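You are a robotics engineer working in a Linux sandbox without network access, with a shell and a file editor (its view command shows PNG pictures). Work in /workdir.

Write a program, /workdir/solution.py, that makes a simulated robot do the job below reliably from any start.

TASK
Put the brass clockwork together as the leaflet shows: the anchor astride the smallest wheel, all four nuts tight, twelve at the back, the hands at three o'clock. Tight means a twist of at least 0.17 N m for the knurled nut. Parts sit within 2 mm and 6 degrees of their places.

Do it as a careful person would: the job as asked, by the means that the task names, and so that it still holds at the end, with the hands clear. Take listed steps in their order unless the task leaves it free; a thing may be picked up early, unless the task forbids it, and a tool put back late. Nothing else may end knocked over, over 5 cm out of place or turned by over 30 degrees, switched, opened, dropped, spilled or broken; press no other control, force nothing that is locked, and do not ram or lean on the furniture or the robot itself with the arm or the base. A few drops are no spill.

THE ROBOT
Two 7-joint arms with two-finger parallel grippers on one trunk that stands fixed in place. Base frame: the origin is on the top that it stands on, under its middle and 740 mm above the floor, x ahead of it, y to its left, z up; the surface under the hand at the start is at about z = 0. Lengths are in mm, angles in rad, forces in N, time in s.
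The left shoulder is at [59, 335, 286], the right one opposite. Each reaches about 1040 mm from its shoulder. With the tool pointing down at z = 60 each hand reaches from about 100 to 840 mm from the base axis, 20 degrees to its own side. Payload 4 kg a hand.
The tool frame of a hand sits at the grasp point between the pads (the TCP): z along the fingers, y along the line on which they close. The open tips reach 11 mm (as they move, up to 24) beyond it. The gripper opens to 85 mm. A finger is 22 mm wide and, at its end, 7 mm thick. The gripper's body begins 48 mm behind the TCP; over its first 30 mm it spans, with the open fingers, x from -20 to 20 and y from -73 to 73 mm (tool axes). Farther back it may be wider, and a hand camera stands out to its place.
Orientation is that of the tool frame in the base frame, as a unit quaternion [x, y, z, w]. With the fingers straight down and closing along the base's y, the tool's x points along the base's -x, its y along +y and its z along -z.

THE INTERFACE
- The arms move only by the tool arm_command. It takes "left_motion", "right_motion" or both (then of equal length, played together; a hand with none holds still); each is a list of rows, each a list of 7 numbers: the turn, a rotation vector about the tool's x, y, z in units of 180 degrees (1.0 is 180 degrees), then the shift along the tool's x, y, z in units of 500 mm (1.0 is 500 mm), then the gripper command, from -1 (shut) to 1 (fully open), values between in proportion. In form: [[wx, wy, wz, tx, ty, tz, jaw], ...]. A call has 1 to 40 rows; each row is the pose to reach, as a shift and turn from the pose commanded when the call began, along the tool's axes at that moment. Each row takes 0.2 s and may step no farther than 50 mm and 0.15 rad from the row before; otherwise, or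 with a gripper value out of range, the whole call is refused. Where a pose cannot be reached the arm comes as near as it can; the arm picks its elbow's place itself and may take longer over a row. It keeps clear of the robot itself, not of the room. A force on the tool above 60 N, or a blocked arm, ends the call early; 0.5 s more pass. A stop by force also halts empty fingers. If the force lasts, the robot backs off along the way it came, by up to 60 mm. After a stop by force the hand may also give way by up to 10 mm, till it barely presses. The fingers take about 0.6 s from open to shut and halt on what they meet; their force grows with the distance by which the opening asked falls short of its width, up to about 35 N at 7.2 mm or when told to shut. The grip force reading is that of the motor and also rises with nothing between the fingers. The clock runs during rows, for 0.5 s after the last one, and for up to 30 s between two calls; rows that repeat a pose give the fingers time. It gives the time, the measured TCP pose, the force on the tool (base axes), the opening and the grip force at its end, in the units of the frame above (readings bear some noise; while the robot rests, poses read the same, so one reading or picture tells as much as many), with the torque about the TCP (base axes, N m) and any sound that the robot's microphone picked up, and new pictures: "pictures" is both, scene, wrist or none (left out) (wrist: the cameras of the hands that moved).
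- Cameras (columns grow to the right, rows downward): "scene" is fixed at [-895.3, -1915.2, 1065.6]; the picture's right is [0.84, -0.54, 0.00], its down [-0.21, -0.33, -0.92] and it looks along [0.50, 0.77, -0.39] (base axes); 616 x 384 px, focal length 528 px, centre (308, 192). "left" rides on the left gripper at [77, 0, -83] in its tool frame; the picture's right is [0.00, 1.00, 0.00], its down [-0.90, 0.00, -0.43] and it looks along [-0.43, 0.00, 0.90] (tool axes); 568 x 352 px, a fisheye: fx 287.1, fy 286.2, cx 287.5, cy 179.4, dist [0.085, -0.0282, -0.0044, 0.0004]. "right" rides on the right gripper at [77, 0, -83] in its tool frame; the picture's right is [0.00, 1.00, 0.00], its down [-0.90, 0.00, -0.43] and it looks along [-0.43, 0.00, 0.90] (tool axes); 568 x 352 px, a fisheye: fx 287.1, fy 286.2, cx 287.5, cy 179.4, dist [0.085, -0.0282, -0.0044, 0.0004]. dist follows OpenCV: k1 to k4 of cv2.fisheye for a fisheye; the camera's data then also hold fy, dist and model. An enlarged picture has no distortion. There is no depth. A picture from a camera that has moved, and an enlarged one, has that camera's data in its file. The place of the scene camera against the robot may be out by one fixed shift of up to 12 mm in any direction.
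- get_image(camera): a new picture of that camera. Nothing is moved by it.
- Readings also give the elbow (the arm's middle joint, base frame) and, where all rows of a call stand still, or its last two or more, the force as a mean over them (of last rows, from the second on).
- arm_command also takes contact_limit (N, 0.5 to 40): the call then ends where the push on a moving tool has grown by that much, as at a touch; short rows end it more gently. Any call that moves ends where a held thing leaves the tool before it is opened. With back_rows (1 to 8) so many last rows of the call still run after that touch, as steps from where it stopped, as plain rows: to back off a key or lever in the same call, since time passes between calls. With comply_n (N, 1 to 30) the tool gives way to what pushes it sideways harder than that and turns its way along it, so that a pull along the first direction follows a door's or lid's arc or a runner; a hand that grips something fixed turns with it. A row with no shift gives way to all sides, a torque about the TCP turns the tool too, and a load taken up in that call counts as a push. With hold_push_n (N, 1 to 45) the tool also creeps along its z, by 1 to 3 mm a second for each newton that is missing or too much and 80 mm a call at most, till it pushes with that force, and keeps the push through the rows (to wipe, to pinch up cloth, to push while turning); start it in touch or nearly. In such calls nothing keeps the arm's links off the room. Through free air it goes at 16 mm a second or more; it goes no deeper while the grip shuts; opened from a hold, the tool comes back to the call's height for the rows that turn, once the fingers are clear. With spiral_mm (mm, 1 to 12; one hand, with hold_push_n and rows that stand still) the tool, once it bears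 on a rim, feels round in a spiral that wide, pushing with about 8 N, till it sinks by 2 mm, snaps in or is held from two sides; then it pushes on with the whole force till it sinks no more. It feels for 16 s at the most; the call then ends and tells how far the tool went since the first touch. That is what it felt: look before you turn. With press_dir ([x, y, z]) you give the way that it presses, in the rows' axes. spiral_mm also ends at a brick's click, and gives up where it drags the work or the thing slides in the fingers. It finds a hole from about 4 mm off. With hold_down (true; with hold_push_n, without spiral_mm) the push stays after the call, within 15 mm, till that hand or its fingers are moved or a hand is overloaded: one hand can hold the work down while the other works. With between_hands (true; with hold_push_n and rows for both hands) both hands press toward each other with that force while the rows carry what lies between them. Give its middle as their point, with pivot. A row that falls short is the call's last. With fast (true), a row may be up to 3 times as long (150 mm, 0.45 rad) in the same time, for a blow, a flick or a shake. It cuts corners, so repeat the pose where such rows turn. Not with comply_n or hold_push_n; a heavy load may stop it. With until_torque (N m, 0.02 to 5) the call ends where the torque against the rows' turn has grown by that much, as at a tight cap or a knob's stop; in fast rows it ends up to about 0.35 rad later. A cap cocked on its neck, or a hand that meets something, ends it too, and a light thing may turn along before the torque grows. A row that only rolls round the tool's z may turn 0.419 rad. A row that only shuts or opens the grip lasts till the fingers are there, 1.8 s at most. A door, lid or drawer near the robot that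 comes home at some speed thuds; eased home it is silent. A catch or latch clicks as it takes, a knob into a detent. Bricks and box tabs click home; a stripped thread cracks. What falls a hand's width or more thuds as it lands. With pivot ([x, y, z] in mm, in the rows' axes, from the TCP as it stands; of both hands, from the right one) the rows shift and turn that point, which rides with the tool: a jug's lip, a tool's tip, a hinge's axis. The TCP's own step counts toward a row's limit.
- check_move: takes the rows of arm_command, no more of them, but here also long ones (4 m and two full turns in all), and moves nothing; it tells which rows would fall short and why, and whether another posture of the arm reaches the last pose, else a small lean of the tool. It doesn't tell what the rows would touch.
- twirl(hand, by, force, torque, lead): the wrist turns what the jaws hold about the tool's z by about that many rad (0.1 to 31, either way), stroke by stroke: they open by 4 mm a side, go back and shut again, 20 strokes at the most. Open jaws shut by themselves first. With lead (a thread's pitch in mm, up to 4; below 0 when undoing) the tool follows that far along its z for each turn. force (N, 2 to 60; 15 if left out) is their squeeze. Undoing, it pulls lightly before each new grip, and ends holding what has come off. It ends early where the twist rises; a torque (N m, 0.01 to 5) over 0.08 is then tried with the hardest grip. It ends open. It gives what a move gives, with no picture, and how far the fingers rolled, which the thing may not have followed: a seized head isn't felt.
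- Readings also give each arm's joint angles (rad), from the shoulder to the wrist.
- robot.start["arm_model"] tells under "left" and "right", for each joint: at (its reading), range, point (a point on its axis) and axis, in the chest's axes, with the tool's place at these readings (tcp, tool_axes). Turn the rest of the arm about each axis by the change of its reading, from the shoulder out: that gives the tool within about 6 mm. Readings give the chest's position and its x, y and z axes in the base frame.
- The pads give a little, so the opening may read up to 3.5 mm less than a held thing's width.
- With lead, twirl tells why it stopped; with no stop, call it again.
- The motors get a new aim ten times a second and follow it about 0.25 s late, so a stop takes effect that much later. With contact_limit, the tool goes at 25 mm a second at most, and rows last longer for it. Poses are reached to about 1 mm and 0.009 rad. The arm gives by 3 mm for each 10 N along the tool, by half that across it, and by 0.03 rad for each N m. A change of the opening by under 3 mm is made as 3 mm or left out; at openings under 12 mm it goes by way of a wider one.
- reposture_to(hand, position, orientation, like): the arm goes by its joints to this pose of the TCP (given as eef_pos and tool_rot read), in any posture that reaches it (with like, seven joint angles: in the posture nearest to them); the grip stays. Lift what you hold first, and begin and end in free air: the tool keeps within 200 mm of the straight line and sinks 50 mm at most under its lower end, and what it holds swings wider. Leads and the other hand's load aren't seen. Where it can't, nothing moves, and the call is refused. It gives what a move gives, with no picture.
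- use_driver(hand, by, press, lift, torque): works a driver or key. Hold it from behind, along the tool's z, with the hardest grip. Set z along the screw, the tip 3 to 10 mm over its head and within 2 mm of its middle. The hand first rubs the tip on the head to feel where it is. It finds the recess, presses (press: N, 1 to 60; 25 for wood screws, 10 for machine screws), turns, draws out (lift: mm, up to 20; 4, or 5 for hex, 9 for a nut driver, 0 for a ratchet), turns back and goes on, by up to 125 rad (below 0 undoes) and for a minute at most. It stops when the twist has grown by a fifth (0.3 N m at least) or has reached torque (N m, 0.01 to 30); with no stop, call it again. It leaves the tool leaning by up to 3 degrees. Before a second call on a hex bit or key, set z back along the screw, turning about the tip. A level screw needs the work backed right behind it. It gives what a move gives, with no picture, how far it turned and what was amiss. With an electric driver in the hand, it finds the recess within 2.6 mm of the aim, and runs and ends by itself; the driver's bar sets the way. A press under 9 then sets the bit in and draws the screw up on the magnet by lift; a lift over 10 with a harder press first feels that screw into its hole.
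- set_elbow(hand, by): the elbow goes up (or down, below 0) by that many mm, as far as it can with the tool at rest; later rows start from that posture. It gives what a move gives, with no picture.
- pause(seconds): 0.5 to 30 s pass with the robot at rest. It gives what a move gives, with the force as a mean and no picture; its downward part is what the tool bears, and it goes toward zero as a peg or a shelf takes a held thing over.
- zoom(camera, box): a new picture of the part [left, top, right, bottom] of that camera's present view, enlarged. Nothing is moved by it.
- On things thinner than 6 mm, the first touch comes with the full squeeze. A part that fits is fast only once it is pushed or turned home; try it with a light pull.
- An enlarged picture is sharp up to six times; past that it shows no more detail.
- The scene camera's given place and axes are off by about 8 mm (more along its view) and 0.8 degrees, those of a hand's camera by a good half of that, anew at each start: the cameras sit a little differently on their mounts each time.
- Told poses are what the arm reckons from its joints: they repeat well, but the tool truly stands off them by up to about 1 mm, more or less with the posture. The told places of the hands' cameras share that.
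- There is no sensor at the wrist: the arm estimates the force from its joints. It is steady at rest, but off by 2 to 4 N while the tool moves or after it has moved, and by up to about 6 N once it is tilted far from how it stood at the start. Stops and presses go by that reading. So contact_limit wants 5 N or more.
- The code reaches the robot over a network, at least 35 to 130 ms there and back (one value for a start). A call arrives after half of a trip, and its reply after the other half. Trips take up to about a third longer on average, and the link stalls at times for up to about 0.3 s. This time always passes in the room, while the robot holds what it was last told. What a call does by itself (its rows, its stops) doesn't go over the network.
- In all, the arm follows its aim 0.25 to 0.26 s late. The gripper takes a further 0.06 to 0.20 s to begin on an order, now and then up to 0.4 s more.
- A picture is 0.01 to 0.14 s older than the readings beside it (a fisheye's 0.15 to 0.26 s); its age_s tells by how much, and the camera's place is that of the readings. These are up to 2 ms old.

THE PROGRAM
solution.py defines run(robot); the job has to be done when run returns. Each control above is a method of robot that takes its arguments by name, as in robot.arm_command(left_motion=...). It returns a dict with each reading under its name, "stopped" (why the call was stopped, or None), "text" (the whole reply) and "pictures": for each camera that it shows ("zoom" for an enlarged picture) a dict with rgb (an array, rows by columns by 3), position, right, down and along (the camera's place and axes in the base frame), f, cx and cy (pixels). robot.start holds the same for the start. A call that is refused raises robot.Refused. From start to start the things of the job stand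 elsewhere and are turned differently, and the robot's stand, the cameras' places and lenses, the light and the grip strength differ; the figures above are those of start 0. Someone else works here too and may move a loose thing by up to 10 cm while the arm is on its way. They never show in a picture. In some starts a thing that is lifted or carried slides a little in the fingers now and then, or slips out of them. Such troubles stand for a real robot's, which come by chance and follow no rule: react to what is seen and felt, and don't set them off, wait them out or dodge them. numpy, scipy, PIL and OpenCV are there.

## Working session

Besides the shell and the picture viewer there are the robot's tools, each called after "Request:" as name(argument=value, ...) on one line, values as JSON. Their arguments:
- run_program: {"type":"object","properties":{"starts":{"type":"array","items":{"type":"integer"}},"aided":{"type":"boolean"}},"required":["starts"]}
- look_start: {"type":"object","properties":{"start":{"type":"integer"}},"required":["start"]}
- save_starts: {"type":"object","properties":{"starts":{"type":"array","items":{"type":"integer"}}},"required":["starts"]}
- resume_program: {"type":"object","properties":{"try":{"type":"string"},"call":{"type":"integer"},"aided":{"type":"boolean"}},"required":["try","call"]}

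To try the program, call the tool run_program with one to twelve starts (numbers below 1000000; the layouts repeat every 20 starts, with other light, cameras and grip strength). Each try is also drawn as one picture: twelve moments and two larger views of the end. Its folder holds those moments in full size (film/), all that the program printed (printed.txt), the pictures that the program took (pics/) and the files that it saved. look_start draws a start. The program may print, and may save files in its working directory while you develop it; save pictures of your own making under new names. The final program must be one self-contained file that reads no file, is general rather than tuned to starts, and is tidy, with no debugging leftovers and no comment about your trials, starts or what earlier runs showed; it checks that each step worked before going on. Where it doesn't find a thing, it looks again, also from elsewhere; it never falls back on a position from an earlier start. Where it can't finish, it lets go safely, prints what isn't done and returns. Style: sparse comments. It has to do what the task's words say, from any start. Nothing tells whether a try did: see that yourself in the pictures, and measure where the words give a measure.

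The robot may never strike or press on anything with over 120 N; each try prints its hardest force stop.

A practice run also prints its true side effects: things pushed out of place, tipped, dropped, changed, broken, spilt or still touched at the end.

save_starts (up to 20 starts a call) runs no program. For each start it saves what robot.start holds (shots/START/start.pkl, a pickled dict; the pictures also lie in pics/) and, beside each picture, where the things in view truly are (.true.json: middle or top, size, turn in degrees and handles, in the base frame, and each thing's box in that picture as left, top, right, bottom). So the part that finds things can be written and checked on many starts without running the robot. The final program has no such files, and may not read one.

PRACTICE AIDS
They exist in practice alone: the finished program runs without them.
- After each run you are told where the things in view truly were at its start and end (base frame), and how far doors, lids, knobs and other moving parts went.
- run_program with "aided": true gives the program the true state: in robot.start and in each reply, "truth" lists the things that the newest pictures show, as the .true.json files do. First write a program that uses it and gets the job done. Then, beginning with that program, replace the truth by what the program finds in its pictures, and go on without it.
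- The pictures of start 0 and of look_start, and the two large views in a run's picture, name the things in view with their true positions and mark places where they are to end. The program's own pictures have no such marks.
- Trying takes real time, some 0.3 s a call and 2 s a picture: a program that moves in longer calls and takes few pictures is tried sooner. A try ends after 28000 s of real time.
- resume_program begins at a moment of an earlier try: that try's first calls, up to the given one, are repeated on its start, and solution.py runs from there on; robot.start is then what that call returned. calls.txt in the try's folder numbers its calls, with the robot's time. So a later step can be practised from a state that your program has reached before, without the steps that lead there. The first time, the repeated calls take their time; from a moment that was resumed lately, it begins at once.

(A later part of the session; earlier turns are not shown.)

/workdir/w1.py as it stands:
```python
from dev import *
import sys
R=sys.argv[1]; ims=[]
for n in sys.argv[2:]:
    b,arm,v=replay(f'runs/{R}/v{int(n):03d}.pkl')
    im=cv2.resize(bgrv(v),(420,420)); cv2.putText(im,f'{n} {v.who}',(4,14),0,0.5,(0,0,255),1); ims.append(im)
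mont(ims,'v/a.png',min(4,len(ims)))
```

Request:
run_program(starts=[102,105,106,108,110,113,114,117,107,116,115,103])

```text
start 102: the program ran to its end; ended at 1810 s after 595 calls; force stops 0; side effects: none; picture: runs/027_start102/film.png
truly, at the start (base frame, mm): movement block middle [324.0, -85.0, 46.0], turned 87.0 degrees; great wheel middle [418.0, 91.0, 30.0], turned 60.0 degrees; centre wheel middle [389.0, 280.0, 23.0], turned 19.0 degrees; third wheel middle [260.0, 88.0, 33.0], turned -90.0 degrees; escape wheel middle [117.0, 38.0, 25.0], turned -129.0 degrees; anchor middle [320.0, 256.0, 33.0], turned 28.0 degrees; pillar middle [66.0, -98.0, 26.0], turned -17.0 degrees; pillar middle [170.0, -476.0, 26.0], turned 71.0 degrees; pillar middle [243.0, -428.0, 26.0], turned 14.0 degrees; pillar middle [104.0, -158.0, 26.0], turned 12.0 degrees; front plate middle [385.0, -456.0, 24.0], turned -83.0 degrees; clock face middle [511.0, -123.0, 7.0], turned -1.0 degrees; hour hand middle [510.0, 7.0, 5.0], turned -177.0 degrees; minute hand middle [501.0, 105.0, 5.0], turned -178.0 degrees; knurled nut middle [221.0, -252.0, 6.0], turned -68.0 degrees; knurled nut middle [299.0, -293.0, 6.0], turned 77.0 degrees
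truly, at the end (base frame, mm): movement block middle [309.0, -110.0, 46.0], turned -90.0 degrees; great wheel middle [274.0, -82.0, 53.0], turned 0.0 degrees; centre wheel middle [309.0, -109.0, 53.0], turned -60.0 degrees; third wheel middle [329.0, -142.0, 53.0], turned -90.0 degrees; escape wheel middle [352.0, -118.0, 53.0], turned -134.0 degrees; anchor middle [357.0, -90.0, 53.0], turned -99.0 degrees; pillar middle [243.0, -176.0, 54.0], turned 83.0 degrees; pillar middle [242.0, -44.0, 54.0], turned -1.0 degrees; pillar middle [375.0, -175.0, 54.0], turned -83.0 degrees; front plate middle [310.0, -110.0, 97.0], turned -89.0 degrees; clock face middle [310.0, -110.0, 88.0], turned -90.0 degrees; hour hand middle [309.0, -124.0, 100.0], turned -180.0 degrees; minute hand middle [333.0, -109.0, 109.0], turned -89.0 degrees; knurled nut middle [375.0, -175.0, 88.0], turned -66.0 degrees; knurled nut middle [374.0, -43.0, 88.0], turned 99.0 degrees; knurled nut middle [243.0, -176.0, 88.0], turned 173.0 degrees
ALL DONE

start 105: the program ran to its end; ended at 1776 s after 566 calls; force stops 0; side effects: none; picture: runs/027_start105/film.png
truly, at the start (base frame, mm): movement block middle [306.0, 14.0, 46.0], turned -90.0 degrees; great wheel middle [413.0, 206.0, 33.0], turned -166.0 degrees; centre wheel middle [347.0, 380.0, 33.0], turned 130.0 degrees; third wheel middle [131.0, 112.0, 25.0], turned 98.0 degrees; escape wheel middle [105.0, 218.0, 25.0], turned -138.0 degrees; anchor middle [250.0, 368.0, 33.0], turned -129.0 degrees; pillar middle [127.0, 40.0, 26.0], turned -48.0 degrees; pillar middle [499.0, -94.0, 26.0], turned 118.0 degrees; pillar middle [399.0, -114.0, 26.0], turned 114.0 degrees; pillar middle [231.0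, -217.0, 26.0], turned 12.0 degrees; front plate middle [435.0, -238.0, 27.0], turned -93.0 degrees; clock face middle [498.0, 0.0, 7.0], turned -92.0 degrees; hour hand middle [507.0, 113.0, 5.0], turned 91.0 degrees; minute hand middle [533.0, 223.0, 5.0], turned 177.0 degrees; knurled nut middle [135.0, -76.0, 6.0], turned 61.0 degrees; knurled nut middle [160.0, -177.0, 6.0], turned 38.0 degrees
truly, at the end (base frame, mm): movement block middle [306.0, 14.0, 46.0], turned -90.0 degrees; great wheel middle [272.0, 42.0, 53.0], turned -165.0 degrees; centre wheel middle [306.0, 14.0, 53.0], turned 75.0 degrees; third wheel middle [326.0, -18.0, 53.0], turned 75.0 degrees; escape wheel middle [349.0, 5.0, 53.0], turned -75.0 degrees; anchor middle [355.0, 33.0, 53.0], turned -100.0 degrees; pillar middle [372.0, 81.0, 54.0], turned -107.0 degrees; pillar middle [241.0, 80.0, 54.0], turned 114.0 degrees; pillar middle [372.0, -52.0, 54.0], turned 39.0 degrees; pillar middle [240.0, -53.0, 54.0], turned 9.0 degrees; front plate middle [306.0, 14.0, 97.0], turned -90.0 degrees; clock face middle [307.0, 14.0, 88.0], turned -90.0 degrees; hour hand middle [306.0, 0.0, 100.0], turned 180.0 degrees; minute hand middle [330.0, 14.0, 109.0], turned -90.0 degrees; knurled nut middle [372.0, -52.0, 88.0], turned 68.0 degrees; knurled nut middle [240.0, 80.0, 88.0], turned 40.0 degrees
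ALL DONE

start 106: the program ran to its end; ended at 1749 s after 577 calls; force stops 0; side effects: none; picture: runs/027_start106/film.png
truly, at the start (base frame, mm): movement block middle [538.0, 178.0, 46.0], turned -3.0 degrees; great wheel middle [721.0, -42.0, 33.0], turned 137.0 degrees; centre wheel middle [865.0, -39.0, 33.0], turned 109.0 degrees; third wheel middle [718.0, 66.0, 33.0], turned -11.0 degrees; escape wheel middle [717.0, 228.0, 25.0], turned 57.0 degrees; anchor middle [798.0, 197.0, 25.0], turned 170.0 degrees; pillar middle [163.0, -5.0, 26.0], turned 12.0 degrees; pillar middle [217.0, 22.0, 26.0], turned 76.0 degrees; pillar middle [248.0, -186.0, 26.0], turned -161.0 degrees; pillar middle [542.0, 24.0, 26.0], turned -96.0 degrees; front plate middle [340.0, -51.0, 27.0], turned -177.0 degrees; clock face middle [563.0, -144.0, 7.0], turned 177.0 degrees; hour hand middle [693.0, -152.0, 5.0], turned -144.0 degrees; minute hand middle [863.0, -125.0, 5.0], turned -114.0 degrees; knurled nut middle [479.0, 12.0, 6.0], turned 177.0 degrees; knurled nut middle [383.0, 125.0, 6.0], turned 177.0 degrees
truly, at the end (base frame, mm): movement block middle [536.0, 176.0, 46.0], turned 178.0 degrees; great wheel middle [565.0, 210.0, 53.0], turned 163.0 degrees; centre wheel middle [536.0, 175.0, 53.0], turned 164.0 degrees; third wheel middle [503.0, 158.0, 53.0], turned -17.0 degrees; escape wheel middle [526.0, 133.0, 53.0], turned 43.0 degrees; anchor middle [554.0, 127.0, 53.0], turned 168.0 degrees; pillar middle [600.0, 109.0, 54.0], turned 82.0 degrees; pillar middle [471.0, 244.0, 54.0], turned 115.0 degrees; pillar middle [604.0, 240.0, 54.0], turned -42.0 degrees; pillar middle [468.0, 111.0, 53.0], turned -53.0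 degrees; front plate middle [537.0, 175.0, 97.0], turned -92.0 degrees; clock face middle [537.0, 175.0, 88.0], turned 178.0 degrees; hour hand middle [523.0, 175.0, 100.0], turned 89.0 degrees; minute hand middle [536.0, 151.0, 109.0], turned 178.0 degrees; knurled nut middle [604.0, 240.0, 88.0], turned 171.0 degrees; knurled nut middle [600.0, 108.0, 88.0], turned 155.0 degrees
ALL DONE

start 108: the program ran to its end; ended at 1760 s after 588 calls; force stops 0; side effects: none; picture: runs/027_start108/film.png
truly, at the start (base frame, mm): movement block middle [264.0, 16.0, 46.0], turned 94.0 degrees; great wheel middle [442.0, 213.0, 25.0], turned 178.0 degrees; centre wheel middle [431.0, 364.0, 25.0], turned 113.0 degrees; third wheel middle [210.0, 182.0, 20.0], turned 149.0 degrees; escape wheel middle [260.0, 265.0, 33.0], turned -90.0 degrees; anchor middle [162.0, 348.0, 25.0], turned -17.0 degrees; pillar middle [461.0, -71.0, 26.0], turned 151.0 degrees; pillar middle [371.0, -123.0, 26.0], turned 63.0 degrees; pillar middle [51.0, -246.0, 26.0], turned 91.0 degrees; pillar middle [422.0, -119.0, 26.0], turned -77.0 degrees; front plate middle [383.0, -259.0, 26.0], turned -10.0 degrees; clock face middle [461.0, 19.0, 7.0], turned -91.0 degrees; hour hand middle [472.0, 131.0, 5.0], turned 3.0 degrees; minute hand middle [513.0, 228.0, 5.0], turned 58.0 degrees; knurled nut middle [200.0, -174.0, 6.0], turned 101.0 degrees; knurled nut middle [255.0, -158.0, 6.0], turned -95.0 degrees
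truly, at the end (base frame, mm): movement block middle [265.0, 16.0, 46.0], turned -91.0 degrees; great wheel middle [230.0, 45.0, 53.0], turned 120.0 degrees; centre wheel middle [265.0, 16.0, 53.0], turned 74.0 degrees; third wheel middle [285.0, -17.0, 53.0], turned 149.0 degrees; escape wheel middle [308.0, 6.0, 53.0], turned -120.0 degrees; anchor middle [313.0, 34.0, 53.0], turned -101.0 degrees; pillar middle [200.0, 84.0, 54.0], turned 156.0 degrees; pillar middle [330.0, -50.0, 53.0], turned 16.0 degrees; pillar middle [198.0, -49.0, 53.0], turned 111.0 degrees; pillar middle [331.0, 82.0, 53.0], turned -67.0 degrees; front plate middle [266.0, 16.0, 97.0], turned -1.0 degrees; clock face middle [266.0, 17.0, 88.0], turned -90.0 degrees; hour hand middle [266.0, 2.0, 100.0], turned 179.0 degrees; minute hand middle [289.0, 16.0, 109.0], turned -91.0 degrees; knurled nut middle [332.0, 81.0, 88.0], turned 112.0 degrees; knurled nut middle [330.0, -51.0, 88.0], turned -100.0 degrees
ALL DONE

start 110: the program ran to its end; ended at 1831 s after 579 calls; force stops 0; side effects: none; picture: runs/027_start110/film.png
truly, at the start (base frame, mm): movement block middle [299.0, 12.0, 46.0], turned -82.0 degrees; great wheel middle [470.0, 187.0, 25.0], turned 61.0 degrees; centre wheel middle [426.0, 422.0, 25.0], turned -2.0 degrees; third wheel middle [307.0, 190.0, 33.0], turned 93.0 degrees; escape wheel middle [387.0, 299.0, 33.0], turned 158.0 degrees; anchor middle [242.0, 423.0, 25.0], turned -97.0 degrees; pillar middle [105.0, -184.0, 26.0], turned 24.0 degrees; pillar middle [257.0, -320.0, 26.0], turned -108.0 degrees; pillar middle [177.0, -324.0, 26.0], turned -35.0 degrees; pillar middle [184.0, -234.0, 26.0], turned 69.0 degrees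; front plate middle [456.0, -246.0, 27.0], turned 178.0 degrees; clock face middle [501.0, 42.0, 7.0], turned 100.0 degrees; hour hand middle [456.0, 214.0, 5.0], turned -74.0 degrees; minute hand middle [469.0, 294.0, 5.0], turned 51.0 degrees; knurled nut middle [171.0, -124.0, 6.0], turned -8.0 degrees; knurled nut middle [263.0, -129.0, 6.0], turned -130.0 degrees
truly, at the end (base frame, mm): movement block middle [299.0, 12.0, 46.0], turned -82.0 degrees; great wheel middle [261.0, 36.0, 53.0], turned 8.0 degrees; centre wheel middle [299.0, 12.0, 53.0], turned -53.0 degrees; third wheel middle [323.0, -18.0, 53.0], turned 38.0 degrees; escape wheel middle [343.0, 9.0, 53.0], turned 68.0 degrees; anchor middle [344.0, 38.0, 53.0], turned -92.0 degrees; pillar middle [356.0, 86.0, 53.0], turned 17.0 degrees; pillar middle [224.0, 68.0, 53.0], turned 17.0 degrees; pillar middle [242.0, -61.0, 54.0], turned -86.0 degrees; pillar middle [372.0, -45.0, 53.0], turned 17.0 degrees; front plate middle [298.0, 11.0, 97.0], turned -172.0 degrees; clock face middle [299.0, 11.0, 88.0], turned -82.0 degrees; hour hand middle [300.0, -3.0, 100.0], turned -172.0 degrees; minute hand middle [322.0, 15.0, 109.0], turned -82.0 degrees; knurled nut middle [356.0, 86.0, 88.0], turned -1.0 degrees; knurled nut middle [373.0, -44.0, 88.0], turned -153.0 degrees
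ALL DONE

start 113: the program ran to its end; ended at 1405 s after 702 calls; force stops 0; side effects: none; picture: runs/027_start113/film.png
truly, at the start (base frame, mm): movement block middle [311.0, 82.0, 46.0], turned -91.0 degrees; great wheel middle [403.0, 306.0, 33.0], turned -98.0 degrees; centre wheel middle [432.0, 484.0, 25.0], turned -115.0 degrees; third wheel middle [291.0, 298.0, 33.0], turned -34.0 degrees; escape wheel middle [152.0, 286.0, 25.0], turned -71.0 degrees; anchor middle [163.0, 423.0, 25.0], turned 95.0 degrees; pillar middle [148.0, 217.0, 26.0], turned 171.0 degrees; pillar middle [297.0, -120.0, 26.0], turned 170.0 degrees; pillar middle [106.0, -229.0, 26.0], turned 155.0 degrees; pillar middle [251.0, -182.0, 26.0], turned -177.0 degrees; front plate middle [446.0, -119.0, 27.0], turned -92.0 degrees; clock face middle [497.0, 111.0, 7.0], turned -80.0 degrees; hour hand middle [454.0, 219.0, 5.0], turned -53.0 degrees; minute hand middle [509.0, 374.0, 5.0], turned -117.0 degrees; knurled nut middle [171.0, -59.0, 6.0], turned -10.0 degrees; knurled nut middle [329.0, -73.0, 6.0], turned -8.0 degrees
truly, at the end (base frame, mm): movement block middle [311.0, 82.0, 46.0], turned -91.0 degrees; great wheel middle [277.0, 111.0, 53.0], turned -166.0 degrees; centre wheel middle [311.0, 82.0, 53.0], turned -166.0 degrees; third wheel middle [331.0, 48.0, 53.0], turned -90.0 degrees; escape wheel middle [355.0, 72.0, 53.0], turned -30.0 degrees; anchor middle [139.0, 729.0, 11.0], turned 180.0 degrees; pillar middle [148.0, 217.0, 26.0], turned 171.0 degrees; pillar middle [297.0, -120.0, 26.0], turned 170.0 degrees; pillar middle [106.0, -229.0, 26.0], turned 155.0 degrees; pillar middle [251.0, -182.0, 26.0], turned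 -177.0 degrees; front plate middle [446.0, -119.0, 27.0], turned -92.0 degrees; clock face middle [497.0, 111.0, 7.0], turned -80.0 degrees; hour hand middle [454.0, 219.0, 5.0], turned -53.0 degrees; minute hand middle [509.0, 374.0, 5.0], turned -117.0 degrees; knurled nut middle [171.0, -59.0, 6.0], turned -10.0 degrees; knurled nut middle [329.0, -73.0, 6.0], turned -8.0 degrees
GAVE UP anchor too many setbacks

start 114: the program ran to its end; ended at 2466 s after 891 calls; force stops 0; side effects: none; picture: runs/027_start114/film.png
truly, at the start (base frame, mm): movement block middle [290.0, -1.0, 46.0], turned 173.0 degrees; great wheel middle [491.0, 231.0, 25.0], turned -63.0 degrees; centre wheel middle [323.0, 310.0, 33.0], turned -95.0 degrees; third wheel middle [294.0, 163.0, 33.0], turned 172.0 degrees; escape wheel middle [163.0, 311.0, 16.0], turned -64.0 degrees; anchor middle [330.0, 465.0, 25.0], turned 12.0 degrees; pillar middle [434.0, -103.0, 26.0], turned 88.0 degrees; pillar middle [117.0, -280.0, 26.0], turned 97.0 degrees; pillar middle [216.0, -257.0, 26.0], turned -104.0 degrees; pillar middle [136.0, -338.0, 26.0], turned -85.0 degrees; front plate middle [433.0, -268.0, 26.0], turned 96.0 degrees; clock face middle [499.0, 7.0, 7.0], turned -91.0 degrees; hour hand middle [439.0, 140.0, 5.0], turned 112.0 degrees; minute hand middle [466.0, 195.0, 5.0], turned -78.0 degrees; knurled nut middle [275.0, -154.0, 6.0], turned 124.0 degrees; knurled nut middle [301.0, -259.0, 6.0], turned -123.0 degrees
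truly, at the end (base frame, mm): movement block middle [250.0, 0.0, 46.0], turned -91.0 degrees; great wheel middle [216.0, 29.0, 53.0], turned -46.0 degrees; centre wheel middle [250.0, -1.0, 53.0], turned -121.0 degrees; third wheel middle [270.0, -34.0, 53.0], turned 90.0 degrees; escape wheel middle [294.0, -10.0, 53.0], turned -165.0 degrees; anchor middle [299.0, 19.0, 53.0], turned -101.0 degrees; pillar middle [316.0, -67.0, 53.0], turned 66.0 degrees; pillar middle [186.0, 67.0, 53.0], turned -173.0 degrees; pillar middle [317.0, 66.0, 53.0], turned -114.0 degrees; pillar middle [184.0, -65.0, 53.0], turned -25.0 degrees; front plate middle [251.0, 0.0, 97.0], turned 89.0 degrees; clock face middle [251.0, 0.0, 88.0], turned -90.0 degrees; hour hand middle [251.0, -15.0, 100.0], turned 179.0 degrees; minute hand middle [275.0, 0.0, 109.0], turned -91.0 degrees; knurled nut middle [316.0, -67.0, 88.0], turned 101.0 degrees; knurled nut middle [185.0, 67.0, 88.0], turned -116.0 degrees
ALL DONE

start 117: the program ran to its end; ended at 1700 s after 536 calls; force stops 0; side effects: none; picture: runs/027_start117/film.png
truly, at the start (base frame, mm): movement block middle [550.0, 30.0, 46.0], turned 180.0 degrees; great wheel middle [729.0, -98.0, 25.0], turned -84.0 degrees; centre wheel middle [831.0, -219.0, 25.0], turned 27.0 degrees; third wheel middle [742.0, 59.0, 33.0], turned 86.0 degrees; escape wheel middle [836.0, 99.0, 33.0], turned 62.0 degrees; anchor middle [850.0, 194.0, 33.0], turned -65.0 degrees; pillar middle [353.0, 323.0, 26.0], turned 78.0 degrees; pillar middle [236.0, 91.0, 26.0], turned 82.0 degrees; pillar middle [516.0, 164.0, 26.0], turned -136.0 degrees; pillar middle [295.0, 177.0, 26.0], turned 44.0 degrees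; front plate middle [319.0, -104.0, 27.0], turned 106.0 degrees; clock face middle [540.0, -150.0, 7.0], turned -176.0 degrees; hour hand middle [646.0, -134.0, 5.0], turned -63.0 degrees; minute hand middle [760.0, -186.0, 5.0], turned -172.0 degrees; knurled nut middle [533.0, 236.0, 6.0], turned 72.0 degrees; knurled nut middle [430.0, 207.0, 6.0], turned -139.0 degrees
truly, at the end (base frame, mm): movement block middle [550.0, 30.0, 46.0], turned -180.0 degrees; great wheel middle [578.0, 65.0, 53.0], turned -90.0 degrees; centre wheel middle [550.0, 30.0, 53.0], turned 30.0 degrees; escape wheel middle [540.0, -14.0, 53.0], turned 30.0 degrees; anchor middle [569.0, -18.0, 53.0], turned 170.0 degrees; pillar middle [483.0, 96.0, 54.0], turned 46.0 degrees; pillar middle [615.0, 96.0, 54.0], turned 114.0 degrees; pillar middle [483.0, -36.0, 54.0], turned -106.0 degrees; pillar middle [617.0, -36.0, 54.0], turned -6.0 degrees; front plate middle [551.0, 30.0, 97.0], turned 90.0 degrees; clock face middle [551.0, 30.0, 88.0], turned 180.0 degrees; hour hand middle [536.0, 30.0, 100.0], turned 90.0 degrees; minute hand middle [551.0, 7.0, 109.0], turned 180.0 degrees; knurled nut middle [616.0, -35.0, 88.0], turned 44.0 degrees; knurled nut middle [616.0, 97.0, 88.0], turned -141.0 degrees; knurled nut middle [484.0, -36.0, 88.0], turned -91.0 degrees
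ALL DONE

start 107: the program ran to its end; ended at 598 s after 294 calls; force stops 0; side effects: none; picture: runs/027_start107/film.png
truly, at the start (base frame, mm): movement block middle [165.0, 87.0, 46.0], turned -178.0 degrees; great wheel middle [289.0, 307.0, 33.0], turned -60.0 degrees; centre wheel middle [312.0, 518.0, 25.0], turned 116.0 degrees; third wheel middle [149.0, 249.0, 33.0], turned 142.0 degrees; escape wheel middle [193.0, 353.0, 33.0], turned -104.0 degrees; anchor middle [187.0, 481.0, 11.0], turned 28.0 degrees; pillar middle [181.0, -113.0, 26.0], turned 126.0 degrees; pillar middle [196.0, -50.0, 26.0], turned 168.0 degrees; pillar middle [239.0, -352.0, 26.0], turned -136.0 degrees; pillar middle [465.0, 59.0, 26.0], turned 165.0 degrees; front plate middle [372.0, -224.0, 25.0], turned -64.0 degrees; clock face middle [368.0, 114.0, 7.0], turned -80.0 degrees; hour hand middle [480.0, 234.0, 5.0], turned -87.0 degrees; minute hand middle [447.0, 338.0, 5.0], turned -47.0 degrees; knurled nut middle [307.0, 13.0, 6.0], turned -83.0 degrees; knurled nut middle [238.0, -55.0, 6.0], turned -105.0 degrees
truly, at the end (base frame, mm): movement block middle [173.0, 99.0, 46.0], turned -91.0 degrees; great wheel middle [139.0, 127.0, 53.0], turned -105.0 degrees; centre wheel middle [173.0, 99.0, 53.0], turned -1.0 degrees; third wheel middle [193.0, 65.0, 53.0], turned -106.0 degrees; escape wheel middle [217.0, 89.0, 53.0], turned -61.0 degrees; anchor middle [187.0, 481.0, 11.0], turned 28.0 degrees; pillar middle [181.0, -113.0, 26.0], turned 126.0 degrees; pillar middle [196.0, -50.0, 26.0], turned 168.0 degrees; pillar middle [239.0, -352.0, 26.0], turned -136.0 degrees; pillar middle [465.0, 59.0, 26.0], turned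 165.0 degrees; front plate middle [372.0, -224.0, 25.0], turned -64.0 degrees; clock face middle [368.0, 114.0, 7.0], turned -80.0 degrees; hour hand middle [480.0, 234.0, 5.0], turned -87.0 degrees; minute hand middle [447.0, 338.0, 5.0], turned -47.0 degrees; knurled nut middle [307.0, 13.0, 6.0], turned -83.0 degrees; knurled nut middle [238.0, -55.0, 6.0], turned -105.0 degrees
GAVE UP anchor too many setbacks

start 116: the program ran to its end; ended at 2243 s after 1354 calls; force stops 0; side effects: none; picture: runs/027_start116/film.png
truly, at the start (base frame, mm): movement block middle [235.0, -300.0, 46.0], turned 172.0 degrees; great wheel middle [345.0, -67.0, 33.0], turned -86.0 degrees; centre wheel middle [326.0, 110.0, 25.0], turned -175.0 degrees; third wheel middle [248.0, -53.0, 33.0], turned -174.0 degrees; escape wheel middle [103.0, -108.0, 25.0], turned 0.0 degrees; anchor middle [209.0, 69.0, 33.0], turned -55.0 degrees; pillar middle [89.0, -504.0, 26.0], turned -148.0 degrees; pillar middle [240.0, -529.0, 26.0], turned -161.0 degrees; pillar middle [324.0, -658.0, 26.0], turned -62.0 degrees; pillar middle [60.0, -614.0, 26.0], turned -11.0 degrees; front plate middle [460.0, -556.0, 26.0], turned 100.0 degrees; clock face middle [463.0, -277.0, 7.0], turned -104.0 degrees; hour hand middle [486.0, -139.0, 5.0], turned -13.0 degrees; minute hand middle [469.0, -81.0, 5.0], turned -85.0 degrees; knurled nut middle [401.0, -423.0, 6.0], turned -56.0 degrees; knurled nut middle [278.0, -458.0, 6.0], turned -102.0 degrees
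truly, at the end (base frame, mm): movement block middle [250.0, -275.0, 46.0], turned -89.0 degrees; great wheel middle [216.0, -247.0, 53.0], turned -134.0 degrees; centre wheel middle [250.0, -275.0, 53.0], turned 166.0 degrees; third wheel middle [271.0, -308.0, 53.0], turned -165.0 degrees; escape wheel middle [294.0, -284.0, 53.0], turned 30.0 degrees; anchor middle [298.0, -254.0, 53.0], turned -100.0 degrees; pillar middle [315.0, -209.0, 54.0], turned -38.0 degrees; pillar middle [317.0, -340.0, 54.0], turned -129.0 degrees; pillar middle [183.0, -210.0, 54.0], turned 69.0 degrees; pillar middle [661.0, -700.0, 26.0], turned 127.0 degrees; front plate middle [460.0, -556.0, 26.0], turned 100.0 degrees; clock face middle [463.0, -277.0, 7.0], turned -104.0 degrees; hour hand middle [486.0, -139.0, 5.0], turned -13.0 degrees; minute hand middle [469.0, -81.0, 5.0], turned -85.0 degrees; knurled nut middle [401.0, -423.0, 6.0], turned -56.0 degrees; knurled nut middle [278.0, -458.0, 6.0], turned -102.0 degrees
GAVE UP pillar too many setbacks

start 115: the program ran to its end; ended at 2081 s after 629 calls; force stops 0; side effects: none; picture: runs/027_start115/film.png
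truly, at the start (base frame, mm): movement block middle [280.0, -76.0, 46.0], turned -90.0 degrees; great wheel middle [313.0, 101.0, 33.0], turned -88.0 degrees; centre wheel middle [255.0, 192.0, 33.0], turned 101.0 degrees; third wheel middle [194.0, 79.0, 33.0], turned 113.0 degrees; escape wheel middle [161.0, 179.0, 16.0], turned 28.0 degrees; anchor middle [175.0, 343.0, 25.0], turned 58.0 degrees; pillar middle [182.0, -313.0, 26.0], turned 180.0 degrees; pillar middle [92.0, -16.0, 26.0], turned -14.0 degrees; pillar middle [424.0, -105.0, 26.0], turned -148.0 degrees; pillar middle [135.0, -210.0, 26.0], turned 90.0 degrees; front plate middle [356.0, -321.0, 27.0], turned -32.0 degrees; clock face middle [461.0, 1.0, 7.0], turned -93.0 degrees; hour hand middle [437.0, 109.0, 5.0], turned -123.0 degrees; minute hand middle [488.0, 144.0, 5.0], turned 179.0 degrees; knurled nut middle [134.0, -105.0, 6.0], turned 77.0 degrees; knurled nut middle [151.0, -351.0, 6.0], turned -90.0 degrees
truly, at the end (base frame, mm): movement block middle [280.0, -76.0, 46.0], turned -90.0 degrees; great wheel middle [246.0, -48.0, 53.0], turned -120.0 degrees; centre wheel middle [280.0, -76.0, 53.0], turned 105.0 degrees; third wheel middle [300.0, -109.0, 53.0], turned 135.0 degrees; escape wheel middle [324.0, -85.0, 53.0], turned 165.0 degrees; anchor middle [328.0, -57.0, 53.0], turned -100.0 degrees; pillar middle [215.0, -143.0, 54.0], turned 120.0 degrees; pillar middle [214.0, -11.0, 54.0], turned -43.0 degrees; pillar middle [347.0, -142.0, 54.0], turned -177.0 degrees; pillar middle [347.0, -10.0, 54.0], turned -7.0 degrees; front plate middle [281.0, -77.0, 97.0], turned 0.0 degrees; clock face middle [281.0, -76.0, 88.0], turned -90.0 degrees; hour hand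 middle [281.0, -91.0, 100.0], turned -179.0 degrees; minute hand middle [304.0, -76.0, 109.0], turned -90.0 degrees; knurled nut middle [347.0, -142.0, 88.0], turned 41.0 degrees; knurled nut middle [346.0, -10.0, 88.0], turned -26.0 degrees
ALL DONE

start 103: the program ran to its end; ended at 1848 s after 566 calls; force stops 0; side effects: none; picture: runs/027_start103/film.png
truly, at the start (base frame, mm): movement block middle [320.0, 0.0, 46.0], turned -90.0 degrees; great wheel middle [347.0, 183.0, 33.0], turned -85.0 degrees; centre wheel middle [512.0, 250.0, 25.0], turned 129.0 degrees; third wheel middle [159.0, 66.0, 25.0], turned 35.0 degrees; escape wheel middle [247.0, 242.0, 33.0], turned -85.0 degrees; anchor middle [187.0, 417.0, 25.0], turned 113.0 degrees; pillar middle [221.0, -157.0, 26.0], turned -142.0 degrees; pillar middle [166.0, -50.0, 26.0], turned 8.0 degrees; pillar middle [459.0, -80.0, 26.0], turned 168.0 degrees; pillar middle [285.0, -284.0, 26.0], turned 44.0 degrees; front plate middle [477.0, -214.0, 27.0], turned -98.0 degrees; clock face middle [503.0, 11.0, 7.0], turned -88.0 degrees; hour hand middle [442.0, 155.0, 5.0], turned 102.0 degrees; minute hand middle [490.0, 222.0, 5.0], turned -77.0 degrees; knurled nut middle [349.0, -129.0, 6.0], turned 99.0 degrees; knurled nut middle [287.0, -160.0, 6.0], turned 139.0 degrees
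truly, at the end (base frame, mm): movement block middle [320.0, 0.0, 46.0], turned -90.0 degrees; great wheel middle [285.0, 27.0, 53.0], turned -105.0 degrees; centre wheel middle [320.0, 0.0, 53.0], turned 75.0 degrees; third wheel middle [339.0, -33.0, 53.0], turned 31.0 degrees; escape wheel middle [364.0, -9.0, 53.0], turned -135.0 degrees; anchor middle [368.0, 19.0, 53.0], turned -100.0 degrees; pillar middle [254.0, 66.0, 54.0], turned -112.0 degrees; pillar middle [386.0, 66.0, 54.0], turned -7.0 degrees; pillar middle [386.0, -66.0, 54.0], turned 124.0 degrees; pillar middle [254.0, -67.0, 54.0], turned 53.0 degrees; front plate middle [320.0, 0.0, 97.0], turned -90.0 degrees; clock face middle [320.0, -1.0, 88.0], turned -90.0 degrees; hour hand middle [321.0, -14.0, 100.0], turned -180.0 degrees; minute hand middle [344.0, 0.0, 109.0], turned -90.0 degrees; knurled nut middle [386.0, -66.0, 88.0], turned 58.0 degrees; knurled nut middle [386.0, 66.0, 88.0], turned 150.0 degrees
ALL DONE
```

```bash
cd /workdir; N=14 W=90 ./sb 027; for d in runs/027*; do echo $(basename $d) $(sed -n '/checkpoint 14/,$p' $d/log.txt | grep twirl | awk '{print $4}'); done
```

```text
## 027_start102 1806.7  3284 
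 [8] Setback: the pillar left the fingers
 [15] Setback: the hour hand left the fingers
 [15] Setback: no grip on the hour hand
## 027_start103 1844.8  3547 
## 027_start105 1772.6  3328 
 [9] Setback: the front plate left the fingers
## 027_start106 1745.1  3188 
 [] Viewpoint given up: no free way for the left arm
## 027_start107  593.5   997 
 [4] Setback: the anchor gives no steady grip
 12   [4] Setback: no grip on the anchor
 [4] Setback: the anchor gives no steady grip
 [4] Setback: no grip on the anchor
## 027_start108 1756.7  3246 
## 027_start110 1827.0  3346 
 [3] Setback: the escape wheel is not where it was
## 027_start113 1392.7  1835 
 2   [4] Setback: the anchor left the fingers
 [4] Setback: the anchor is nowhere in sight
 3   [4] Setback: the anchor is not where it was
 [4] Setback: the anchor is not where the fingers went
 6   [4] Setback: no grip on the anchor
 [4] Setback: the anchor is not where the fingers went
 [4] Setback: the anchor left the fingers
## 027_start114 2462.3  4015 
 [0] Setback: the great wheel left the fingers
 5   [3] Setback: the escape wheel is not where it was
 [12] Setback: the nut is not where it was
 2   [12] Setback: the nut is not on its seat
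## 027_start115 2077.5  3893 
 [3] Setback: the escape wheel is not where it was
 [11] Setback: the nut is not where it was
 [14] Setback: the nut is not where it was
## 027_start116 2236.8  2763 
 [8] Setback: the pillar does not come to hand
 [8] Setback: the pillar left the fingers
 [8] Setback: the pillar does not come to hand
 5   [8] Setback: the pillar left the fingers
 [8] Setback: the pillar does not come to hand
 [8] Setback: the pillar left the fingers
 3   [8] Setback: the pillar does not come to hand
 [8] Setback: the pillar left the fingers
 [8] Setback: the pillar does not come to hand
## 027_start117 1695.8  3158 
 [12] Setback: the nut left the fingers
 [16] Setback: the minute hand left the fingers
027_start102 0.209 0.017 0.017 0.035
027_start103 8.011 3.142 2.601 0.192 0.384
027_start105 0.785 0.035 0.14 3.892
027_start106 0.96 0.506 0.192 0.192
027_start107
027_start108 0.209 0.017 0.192 0.785
027_start110 0.035 0.035 3.211 0.96
027_start113
027_start114 0.942 0.192 3.194 0.768
027_start115 8.762 0.384 8.657 0.611 0.175 7.749 0.681
027_start116
027_start117 0.035 0.035 0.192 0.192
```

```bash
cd /workdir; for s in 103 115 105 110; do echo "## $s"; grep -E "twirl|checkpoint 1[0-4]|Setback" runs/027_start$s/log.txt | sed -E 's/\[[-0-9., ]*\] \[[-0-9., ]*\] //; s/the twist at the wrist rose to the torque asked for/TORQUE/; s/.fingers rolled: [0-9.]*., //' | cut -c1-200; done
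```

```text
## 103
 568.0   963 == checkpoint 10 after call 312
 665.1  1237 twirl 16.005 None ['strokes: 6']
 736.7  1455 twirl 16.005 None ['strokes: 6']
 777.3  1541 twirl 6.021 TORQUE ['strokes: 4', 'stopped: the twist at the wrist rose to the torque asked for']
 778.7  1542 == checkpoint 11 after call 342
 889.0  1702 twirl 16.005 None ['strokes: 6']
 960.4  1825 twirl 15.882 None ['strokes: 6']
1000.6  1907 twirl 5.742 TORQUE ['strokes: 4', 'stopped: the twist at the wrist rose to the torque asked for']
1002.0  1908 == checkpoint 12 after call 378
1115.4  2099 twirl 16.005 None ['strokes: 6']
1187.1  2248 twirl 16.005 None ['strokes: 6']
1227.6  2332 twirl 5.917 TORQUE ['strokes: 4', 'stopped: the twist at the wrist rose to the torque asked for']
1229.0  2333 == checkpoint 13 after call 411
1364.8  2552 twirl 16.005 None ['strokes: 6']
1425.5  2669 twirl 12.741 None ['strokes: 5']
1489.1  2812 twirl 12.566 None ['strokes: 5']
1530.4  2906 twirl 6.004 None ['strokes: 4']
1552.9  2957 twirl 0.192 TORQUE ['strokes: 2', 'stopped: the twist at the wrist rose to the torque asked for']
1554.3  2958 == checkpoint 14 after call 464
1621.5  3136 twirl 8.011 None ['strokes: 8']
1652.3  3217 twirl 3.142 TORQUE ['strokes: 4', 'stopped: the twist at the wrist rose to the torque asked for']
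1678.7  3280 twirl 2.601 TORQUE ['strokes: 3', 'stopped: the twist at the wrist rose to the torque asked for']
1710.0  3337 twirl 0.192 TORQUE ['strokes: 2', 'stopped: the twist at the wrist rose to the torque asked for']
1729.7  3380 twirl 0.384 TORQUE ['strokes: 2', 'stopped: the twist at the wrist rose to the torque asked for']
## 115
 276.2   477 Setback: the escape wheel is not where it was
 642.7  1081 == checkpoint 10 after call 334
 749.0  1333 twirl 15.882 None ['strokes: 6']
 820.8  1531 twirl 15.708 None ['strokes: 6']
 861.4  1611 twirl 5.864 TORQUE ['strokes: 4', 'stopped: the twist at the wrist rose to the torque asked for']
 862.8  1611 == checkpoint 11 after call 368
 904.3  1643 Setback: the nut is not where it was
1016.4  1799 twirl 16.005 None ['strokes: 6']
1089.7  1923 twirl 15.708 None ['strokes: 6']
1130.8  2008 twirl 5.847 TORQUE ['strokes: 4', 'stopped: the twist at the wrist rose to the torque asked for']
1132.2  2009 == checkpoint 12 after call 417
1278.7  2244 twirl 16.005 None ['strokes: 6']
1350.3  2394 twirl 16.005 None ['strokes: 6']
1390.5  2482 twirl 5.76 TORQUE ['strokes: 4', 'stopped: the twist at the wrist rose to the torque asked for']
1391.9  2483 == checkpoint 13 after call 469
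1522.2  2710 twirl 16.005 None ['strokes: 6']
1583.3  2839 twirl 12.915 None ['strokes: 5']
1644.4  2982 twirl 8.744 TORQUE ['strokes: 6', 'stopped: the twist at the wrist rose to the torque asked for']
1645.9  2983 == checkpoint 14 after call 515
1715.4  3171 twirl 8.762 None ['strokes: 7']
1738.3  3227 twirl 0.384 TORQUE ['strokes: 2', 'stopped: the twist at the wrist rose to the torque asked for']
1757.1  3245 Setback: the nut is not where it was
1824.8  3422 twirl 8.657 None ['strokes: 8']
1839.8  3465 twirl 0.611 TORQUE ['strokes: 2', 'stopped: the twist at the wrist rose to the torque asked for']
1869.1  3515 twirl 0.175 TORQUE ['strokes: 2', 'stopped: the twist at the wrist rose to the torque asked for']
1939.8  3695 twirl 7.749 None ['strokes: 8']
1955.7  3735 twirl 0.681 TORQUE ['strokes: 2', 'stopped: the twist at the wrist rose to the torque asked for']
## 105
 585.2   995 Setback: the front plate left the fingers
 623.0  1060 == checkpoint 10 after call 335
 728.1  1310 twirl 16.005 None ['strokes: 6']
 801.1  1507 twirl 15.708 None ['strokes: 6']
 850.6  1608 twirl 6.51 TORQUE ['strokes: 5', 'stopped: the twist at the wrist rose to the torque asked for']
 852.0  1609 == checkpoint 11 after call 369
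 953.5  1763 twirl 15.882 None ['strokes: 6']
1026.5  1883 twirl 15.708 None ['strokes: 6']
1076.5  1982 twirl 6.493 TORQUE ['strokes: 5', 'stopped: the twist at the wrist rose to the torque asked for']
1077.9  1983 == checkpoint 12 after call 402
1186.1  2177 twirl 16.005 None ['strokes: 6']
1257.9  2331 twirl 16.005 None ['strokes: 6']
1298.0  2415 twirl 5.76 TORQUE ['strokes: 4', 'stopped: the twist at the wrist rose to the torque asked for']
1299.4  2416 == checkpoint 13 after call 437
1424.9  2674 twirl 16.005 None ['strokes: 6']
1495.8  2820 twirl 16.005 None ['strokes: 6']
1536.0  2908 twirl 6.021 TORQUE ['strokes: 4', 'stopped: the twist at the wrist rose to the torque asked for']
1537.3  2909 == checkpoint 14 after call 471
1559.9  2951 twirl 0.785 TORQUE ['strokes: 2', 'stopped: the twist at the wrist rose to the torque asked for']
1577.9  2985 twirl 0.035 TORQUE ['strokes: 2', 'stopped: the twist at the wrist rose to the torque asked for']
1597.1  3024 twirl 0.14 TORQUE ['strokes: 2', 'stopped: the twist at the wrist rose to the torque asked for']
1639.8  3127 twirl 3.892 TORQUE ['strokes: 5', 'stopped: the twist at the wrist rose to the torque asked for']
## 110
 302.2   534 Setback: the escape wheel is not where it was
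 703.6  1193 == checkpoint 10 after call 352
 800.1  1417 twirl 16.005 None ['strokes: 6']
 871.8  1595 twirl 16.005 None ['strokes: 6']
 911.8  1673 twirl 5.585 TORQUE ['strokes: 4', 'stopped: the twist at the wrist rose to the torque asked for']
 913.2  1674 == checkpoint 11 after call 382
1019.0  1822 twirl 16.005 None ['strokes: 6']
1091.9  1945 twirl 15.882 None ['strokes: 6']
1133.0  2030 twirl 5.864 TORQUE ['strokes: 4', 'stopped: the twist at the wrist rose to the torque asked for']
1134.4  2031 == checkpoint 12 after call 415
1238.5  2218 twirl 16.005 None ['strokes: 6']
1310.2  2364 twirl 16.005 None ['strokes: 6']
1350.4  2454 twirl 6.021 TORQUE ['strokes: 4', 'stopped: the twist at the wrist rose to the torque asked for']
1351.8  2455 == checkpoint 13 after call 448
1457.4  2643 twirl 15.708 None ['strokes: 6']
1531.1  2786 twirl 15.708 None ['strokes: 6']
1582.0  2891 twirl 6.493 TORQUE ['strokes: 5', 'stopped: the twist at the wrist rose to the torque asked for']
1583.7  2893 == checkpoint 14 after call 480
1600.9  2926 twirl 0.035 TORQUE ['strokes: 2', 'stopped: the twist at the wrist rose to the torque asked for']
1619.2  2962 twirl 0.035 TORQUE ['strokes: 2', 'stopped: the twist at the wrist rose to the torque asked for']
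1669.7  3087 twirl 3.211 TORQUE ['strokes: 7', 'stopped: the twist at the wrist rose to the torque asked for']
1691.5  3139 twirl 0.96 TORQUE ['strokes: 2', 'stopped: the twist at the wrist rose to the torque asked for']
```

```bash
cd /workdir; sed -n '/checkpoint 4/,$p' runs/027_start107/log.txt | cut -c1-150 | head -50; grep "anchor  " runs/027_start107/log.txt
```

```text
 421.8   707 == checkpoint 4 after call 185
 421.8   709 plan anchor: direct inf relay 13.5
 428.9   717    [v057 take_stock left]
 428.9   719    [v058 take_stock left]
 428.9   719 anchor: share 0.80 presence 0.72 tilt 1.569 moved [-0.24 -0.33 -0.55 15.94 -1.2  -1.77]
 428.9   721 plan anchor: direct inf relay 23.3
 443.4   737    [v059 take_stock right]
 443.4   738    [v060 take_stock right]
 443.4   738 anchor: share 0.76 presence 0.74 tilt 1.583 moved [  0.06   0.13   0.26 -13.59  -6.11   7.34]
 443.4   739 plan anchor: direct inf relay 13.5
 447.6   744    [v061 take_stock left]
 447.6   747    [v062 take_stock left]
 447.6   747 anchor: share 0.79 presence 0.72 tilt 1.569 moved [-0.48  0.03 -0.43 13.92  5.6  -1.6 ]
 447.6   748 plan anchor: direct inf relay 23.3
 450.6   752    [v063 take_stock right]
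 450.6   754    [v064 take_stock right]
 450.6   754 anchor: share 0.79 presence 0.73 tilt 1.583 moved [  0.     0.06   0.15 -13.65  -5.72   6.84]
 450.6   755 plan anchor: direct inf relay 13.5
 453.6   758    [v065 take_stock left]
 453.6   760    [v066 take_stock left]
 453.6   760 anchor: share 0.80 presence 0.71 tilt 1.568 moved [-0.15  0.4   0.07 13.9   6.39 -1.67]
 453.6   762 plan anchor: direct inf relay 23.3
 456.4   765    [v067 take_stock right]
 456.4   767    [v068 take_stock right]
 456.4   767 anchor: share 0.80 presence 0.74 tilt 1.584 moved [ -0.09   0.06  -0.   -14.8   -5.52   6.57]
 456.4   768 plan anchor: direct inf relay 13.5
 456.4   768 Setback: the anchor gives no steady grip
 459.3   773 plan anchor: direct inf relay 13.8
 461.9   776    [v069 take_stock left]
 461.9   778    [v070 take_stock left]
 461.9   778 anchor: share 0.79 presence 0.73 tilt 1.568 moved [-0.24  0.43  0.22 14.67  5.44 -2.14]
 461.9   782 plan anchor: direct inf relay 24.3
 464.9   785    [v071 take_stock right]
 464.9   787    [v072 take_stock right]
 464.9   787 anchor: share 0.77 presence 0.71 tilt 1.585 moved [  0.14   0.23   0.07 -14.68  -7.09   9.97]
 464.9   790 plan anchor: direct inf relay 13.8
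 468.0   794    [v073 take_stock left]
 468.0   796    [v074 take_stock left]
 468.0   796 anchor: share 0.80 presence 0.72 tilt 1.568 moved [-0.28  0.33 -0.09 14.13  7.95 -2.88]
 468.0   797 plan anchor: direct inf relay 24.2
 471.1   801    [v075 take_stock right]
 471.1   803    [v076 take_stock right]
 471.1   803 anchor: share 0.79 presence 0.71 tilt 1.584 moved [  0.03   0.27  -0.13 -14.12  -7.01   6.85]
 471.1   804 plan anchor: direct inf relay 14.3
 474.0   808    [v077 take_stock left]
 474.0   810    [v078 take_stock left]
 474.0   810 anchor: share 0.79 presence 0.70 tilt 1.568 moved [-0.18  0.34 -0.17 14.67  6.58 -2.23]
 474.0   812 plan anchor: direct inf relay inf
 474.0   812 Setback: no grip on the anchor
 485.8   824    [v079 take_stock left]
 147.0   270   anchor        [187.4 480.3  12.6] yaw 31 tilt 91 score 0.71
```

```bash
cd /workdir; sed -n '/checkpoint 4/,$p' runs/027_start113/log.txt | cut -c1-130 | grep -v 'flip test' | head -90
```

```text
 310.8   554 == checkpoint 4 after call 151
 310.8   555 plan anchor: direct inf relay 3.1
 317.5   563    [v057 take_stock left]
 317.5   565    [v058 take_stock left]
 317.5   565 anchor: share 0.81 presence 0.88 tilt 0.000 moved [ 0.31  0.28  0.87  0.09 -0.23 -0.65]
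 320.3   568    [v059 approach left]
 320.3   568 anchor: share 0.80 presence 0.83 tilt 0.000 moved [ 0.46  0.08  0.83  0.    0.   -1.51]
 320.3   568 grip: left last False lean 0.45 tool 0.45
 325.6   574 gripped 10.5 30.6 [-2.6, 1.7, 1.9] [-0.38  0.42  0.48 -0.   -0.    0.01]
 330.2   584    [v060 gauge left]
 330.2   584 anchor in hand: share 0.69 0.85 moved [-0.38  0.01  0.63  8.38 -3.65 -9.78]
 334.8   591 lowered True [ 0.48 -0.27  1.67 -0.    0.   -0.  ] [2.0, 0.8, -0.4]
 337.9   595 plan anchor: direct 1.0 relay inf
 342.4   600    [v061 take_stock left]
 342.4   602    [v062 take_stock left]
 342.4   603 anchor: share 0.88 presence 0.92 tilt 0.000 moved [-0.06  0.1  -0.62  2.57 -1.41 -0.18]
 345.0   606    [v063 approach left]
 345.0   606 anchor: share 0.74 presence 0.84 tilt 0.000 moved [ 0.41 -0.05  1.33 -0.   -0.   -0.  ]
 345.0   607 grip: left last True lean 0.00 tool 0.00
 350.8   613 gripped 10.5 31.0 [1.1, 1.9, 0.5] [ 0.05 -0.52  0.09  0.   -0.   -0.01]
 352.0   616 Setback: the anchor left the fingers
 353.8   620    [v064 search_near left]
 353.8   621 plan anchor: direct inf relay 20.3
 359.3   629    [v065 take_stock left]
 359.3   630    [v066 take_stock left]
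 359.3   630 anchor: share 0.77 presence 0.79 tilt 1.573 moved [ 0.43  0.3   0.31 -1.55  0.18 -1.53]
 361.5   634    [v067 approach left]
 361.5   634 anchor: share 0.79 presence 0.81 tilt 1.568 moved [ 0.15  0.16  0.23 -3.64  4.54  0.65]
 361.5   634 grip: left last False lean 1.94 tool 0.37
 367.0   640 gripped 12.0 31.2 [0.8, 0.8, 0.8] [ 0.51 -0.6  -0.53 -0.01 -0.    0.01]
 371.9   648 Setback: the anchor left the fingers
 376.4   655    [v068 search_near left]
 380.7   663    [v069 search_near left]
 395.6   681    [v070 survey left]
 410.8   700    [v071 survey right]
 424.2   719    [v072 survey left]
 428.0   725    [v073 survey left]
 433.0   734    [v074 survey right]
 435.8   739    [v075 survey left]
 446.6   753    [v076 survey left]
 458.0   768    [v077 survey right]
 461.1   773    [v078 survey left]
 464.9   781    [v079 survey left]
 468.2   786    [v080 survey left]
 474.1   794    [v081 survey right]
 477.6   799    [v082 survey right]
 480.6   804    [v083 survey right]
 483.0   808    [v084 survey right]
 488.3   814    [v085 survey right]
 499.1   829    [v086 survey right]
 515.2   849    [v087 survey left]
 518.2   854    [v088 survey left]
 521.3   859    [v089 survey left]
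 524.2   863    [v090 survey left]
 527.9   869    [v091 survey left]
 531.5   874    [v092 survey left]
 542.4   887    [v093 survey right]
 545.4   891    [v094 survey right]
 548.4   896    [v095 survey left]
 551.6   901    [v096 survey left]
 554.6   906    [v097 survey left]
 557.4   910    [v098 survey left]
 560.7   915    [v099 survey left]
 567.0   923    [v100 survey right]
 579.0   937    [v101 survey left]
 581.6   941    [v102 survey right]
 584.0   945    [v103 survey right]
 587.3   950    [v104 survey right]
 590.4   954    [v105 survey right]
 594.9   959    [v106 survey right]
 597.6   963    [v107 survey right]
 600.1   968    [v108 survey right]
 613.3   983    [v109 survey right]
 626.6   999    [v110 survey left]
 630.2  1004    [v111 survey left]
 640.8  1019    [v112 survey right]
 643.7  1025    [v113 survey left]
 647.5  1031    [v114 survey left]
 651.8  1038    [v115 survey left]
 654.9  1043    [v116 survey left]
 661.0  1051    [v117 survey right]
 664.2  1055    [v118 survey right]
 667.4  1060    [v119 survey right]
 669.9  1064    [v120 survey right]
 669.9  1064 Setback: the anchor is nowhere in sight
 675.1  1070    [v121 survey left]
 685.0  1084    [v122 survey right]
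 689.3  1090    [v123 survey right]
 692.3  1097    [v124 survey left]
 697.1  1106    [v125 survey right]
```

```bash
cd /workdir; sed -n '/ 669.9 .*nowhere/,$p' runs/027_start113/log.txt | cut -c1-130 | grep -v -E 'flip test|survey' | head -64; python w1.py 027_start113 64 66 67 68 69 72 73 75
```

```text
 669.9  1064 Setback: the anchor is nowhere in sight
 749.5  1176    [v136 take_stock left]
 749.5  1178    [v137 take_stock left]
 749.5  1179 anchor: share 0.38 presence 0.73 tilt 2.138 moved [  0.74   0.69  -1.06 -15.13   4.69 -21.69]
 754.2  1183    [v138 search_near left]
 760.0  1190    [v139 search_near left]
 760.0  1193 Setback: the anchor is not where it was
 843.3  1290    [v155 take_stock left]
 843.3  1293    [v156 take_stock left]
 843.3  1294 anchor: share 0.13 presence 0.44 tilt 1.065 moved [ 4.73 -0.7  -3.71 56.27  1.09 98.65]
 846.5  1296    [v157 search_near left]
 850.6  1302    [v158 search_near left]
 850.6  1303 Setback: the anchor is not where it was
 882.8  1339    [v163 take_stock left]
 882.8  1342    [v164 take_stock left]
 882.8  1342 anchor: share 0.79 presence 0.90 tilt 2.334 moved [   1.37   -2.55    0.47   68.55 -104.59 -163.42]
 882.8  1348 plan anchor: direct inf relay 18.1
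 901.6  1361    [v165 take_stock left]
 901.6  1362    [v166 take_stock left]
 901.6  1363 anchor: share 0.86 presence 0.91 tilt 2.340 moved [-0.21 -0.25  0.34  8.63  3.44 -8.13]
 903.9  1365    [v167 approach left]
 903.9  1365 anchor: share 0.78 presence 0.89 tilt 2.332 moved [ 0.95 -0.18  0.6  -3.56 10.1   6.71]
 903.9  1365 grip: left last False lean 1.94 tool 0.96
 909.5  1370 gripped 10.5 30.6 [1.4, 0.9, -1.4] [-0.22  0.07  0.29  0.01 -0.   -0.  ]
 922.4  1390    [v168 gauge left]
 922.4  1390 anchor in hand: share 0.73 0.73 moved [ 0.39 -0.3   0.54 -0.41  0.03 -0.37]
 927.3  1396 lowered True [ 0.14  0.31 -0.4   0.   -0.   -0.01] [-1.5, -2.4, 1.5]
 933.9  1402    [v169 search_near left]
 937.3  1406    [v170 search_near left]
1027.9  1503    [v186 take_stock left]
1027.9  1507    [v187 take_stock left]
1027.9  1507 anchor: share 0.44 presence 0.83 tilt 1.699 moved [-1.77  0.12 -3.21 22.75 22.15 33.02]
1032.0  1511    [v188 search_near left]
1035.7  1516    [v189 search_near left]
1035.7  1518 Setback: the anchor is not where it was
1097.9  1565    [v199 take_stock left]
1097.9  1566    [v200 take_stock left]
1097.9  1567 anchor: share 0.57 presence 0.85 tilt 1.563 moved [-1.09 -0.85 -0.38 -3.58 17.31  7.86]
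1097.9  1569 plan anchor: direct inf relay 13.9
1105.0  1573    [v201 take_stock left]
1105.0  1574    [v202 take_stock left]
1105.0  1574 anchor: share 0.60 presence 0.79 tilt 1.566 moved [  0.13  -0.07   0.64 -44.54  54.59   1.51]
1105.0  1575 plan anchor: direct inf relay 17.3
1114.4  1581    [v203 approach left]
1114.4  1581 anchor: share 0.51 presence 0.70 tilt 1.556 moved [ -0.08  -0.42   0.75 -65.61  59.24  -2.97]
1114.4  1581 grip: left last False lean 1.79 tool 0.24
1120.1  1585 gripped 11.1 30.2 [0.8, -0.5, 1.7] [-0.44 -0.44 -1.26 -0.    0.    0.  ]
1125.0  1591    [v204 gauge left]
1125.0  1592 anchor in hand: share 0.35 0.81 moved [ -0.32  -0.57  -0.63 -97.09 -38.3    8.35]
1129.7  1595 lowered True [0.02 0.04 1.44 0.   0.   0.01] [-1.6, 2.3, -0.6]
1136.1  1600    [v205 search_near left]
1139.3  1603    [v206 search_near left]
1168.6  1627    [v209 take_stock left]
1168.6  1628    [v210 take_stock left]
1168.6  1628 anchor: share 0.68 presence 0.89 tilt 1.572 moved [-2.25 -1.24 -1.26 -3.2  11.19 -0.92]
1168.6  1629 plan anchor: direct inf relay 16.3
1175.2  1633    [v211 take_stock left]
1175.2  1634    [v212 take_stock left]
1175.2  1634 anchor: share 0.80 presence 0.78 tilt 1.582 moved [ 0.05  0.48  1.38 13.46 -2.39  0.96]
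1177.4  1636    [v213 approach left]
1177.4  1636 anchor: share 0.75 presence 0.74 tilt 1.571 moved [  0.04   1.21   1.96 -14.23   2.4   -0.49]
1177.4  1636 grip: left last False lean 1.79 tool 0.22
1182.7  1639 gripped 12.0 30.8 [-1.0, 1.1, 0.5] [-0.34 -0.22  0.6  -0.    0.    0.  ]
1187.5  1645    [v214 gauge left]
```

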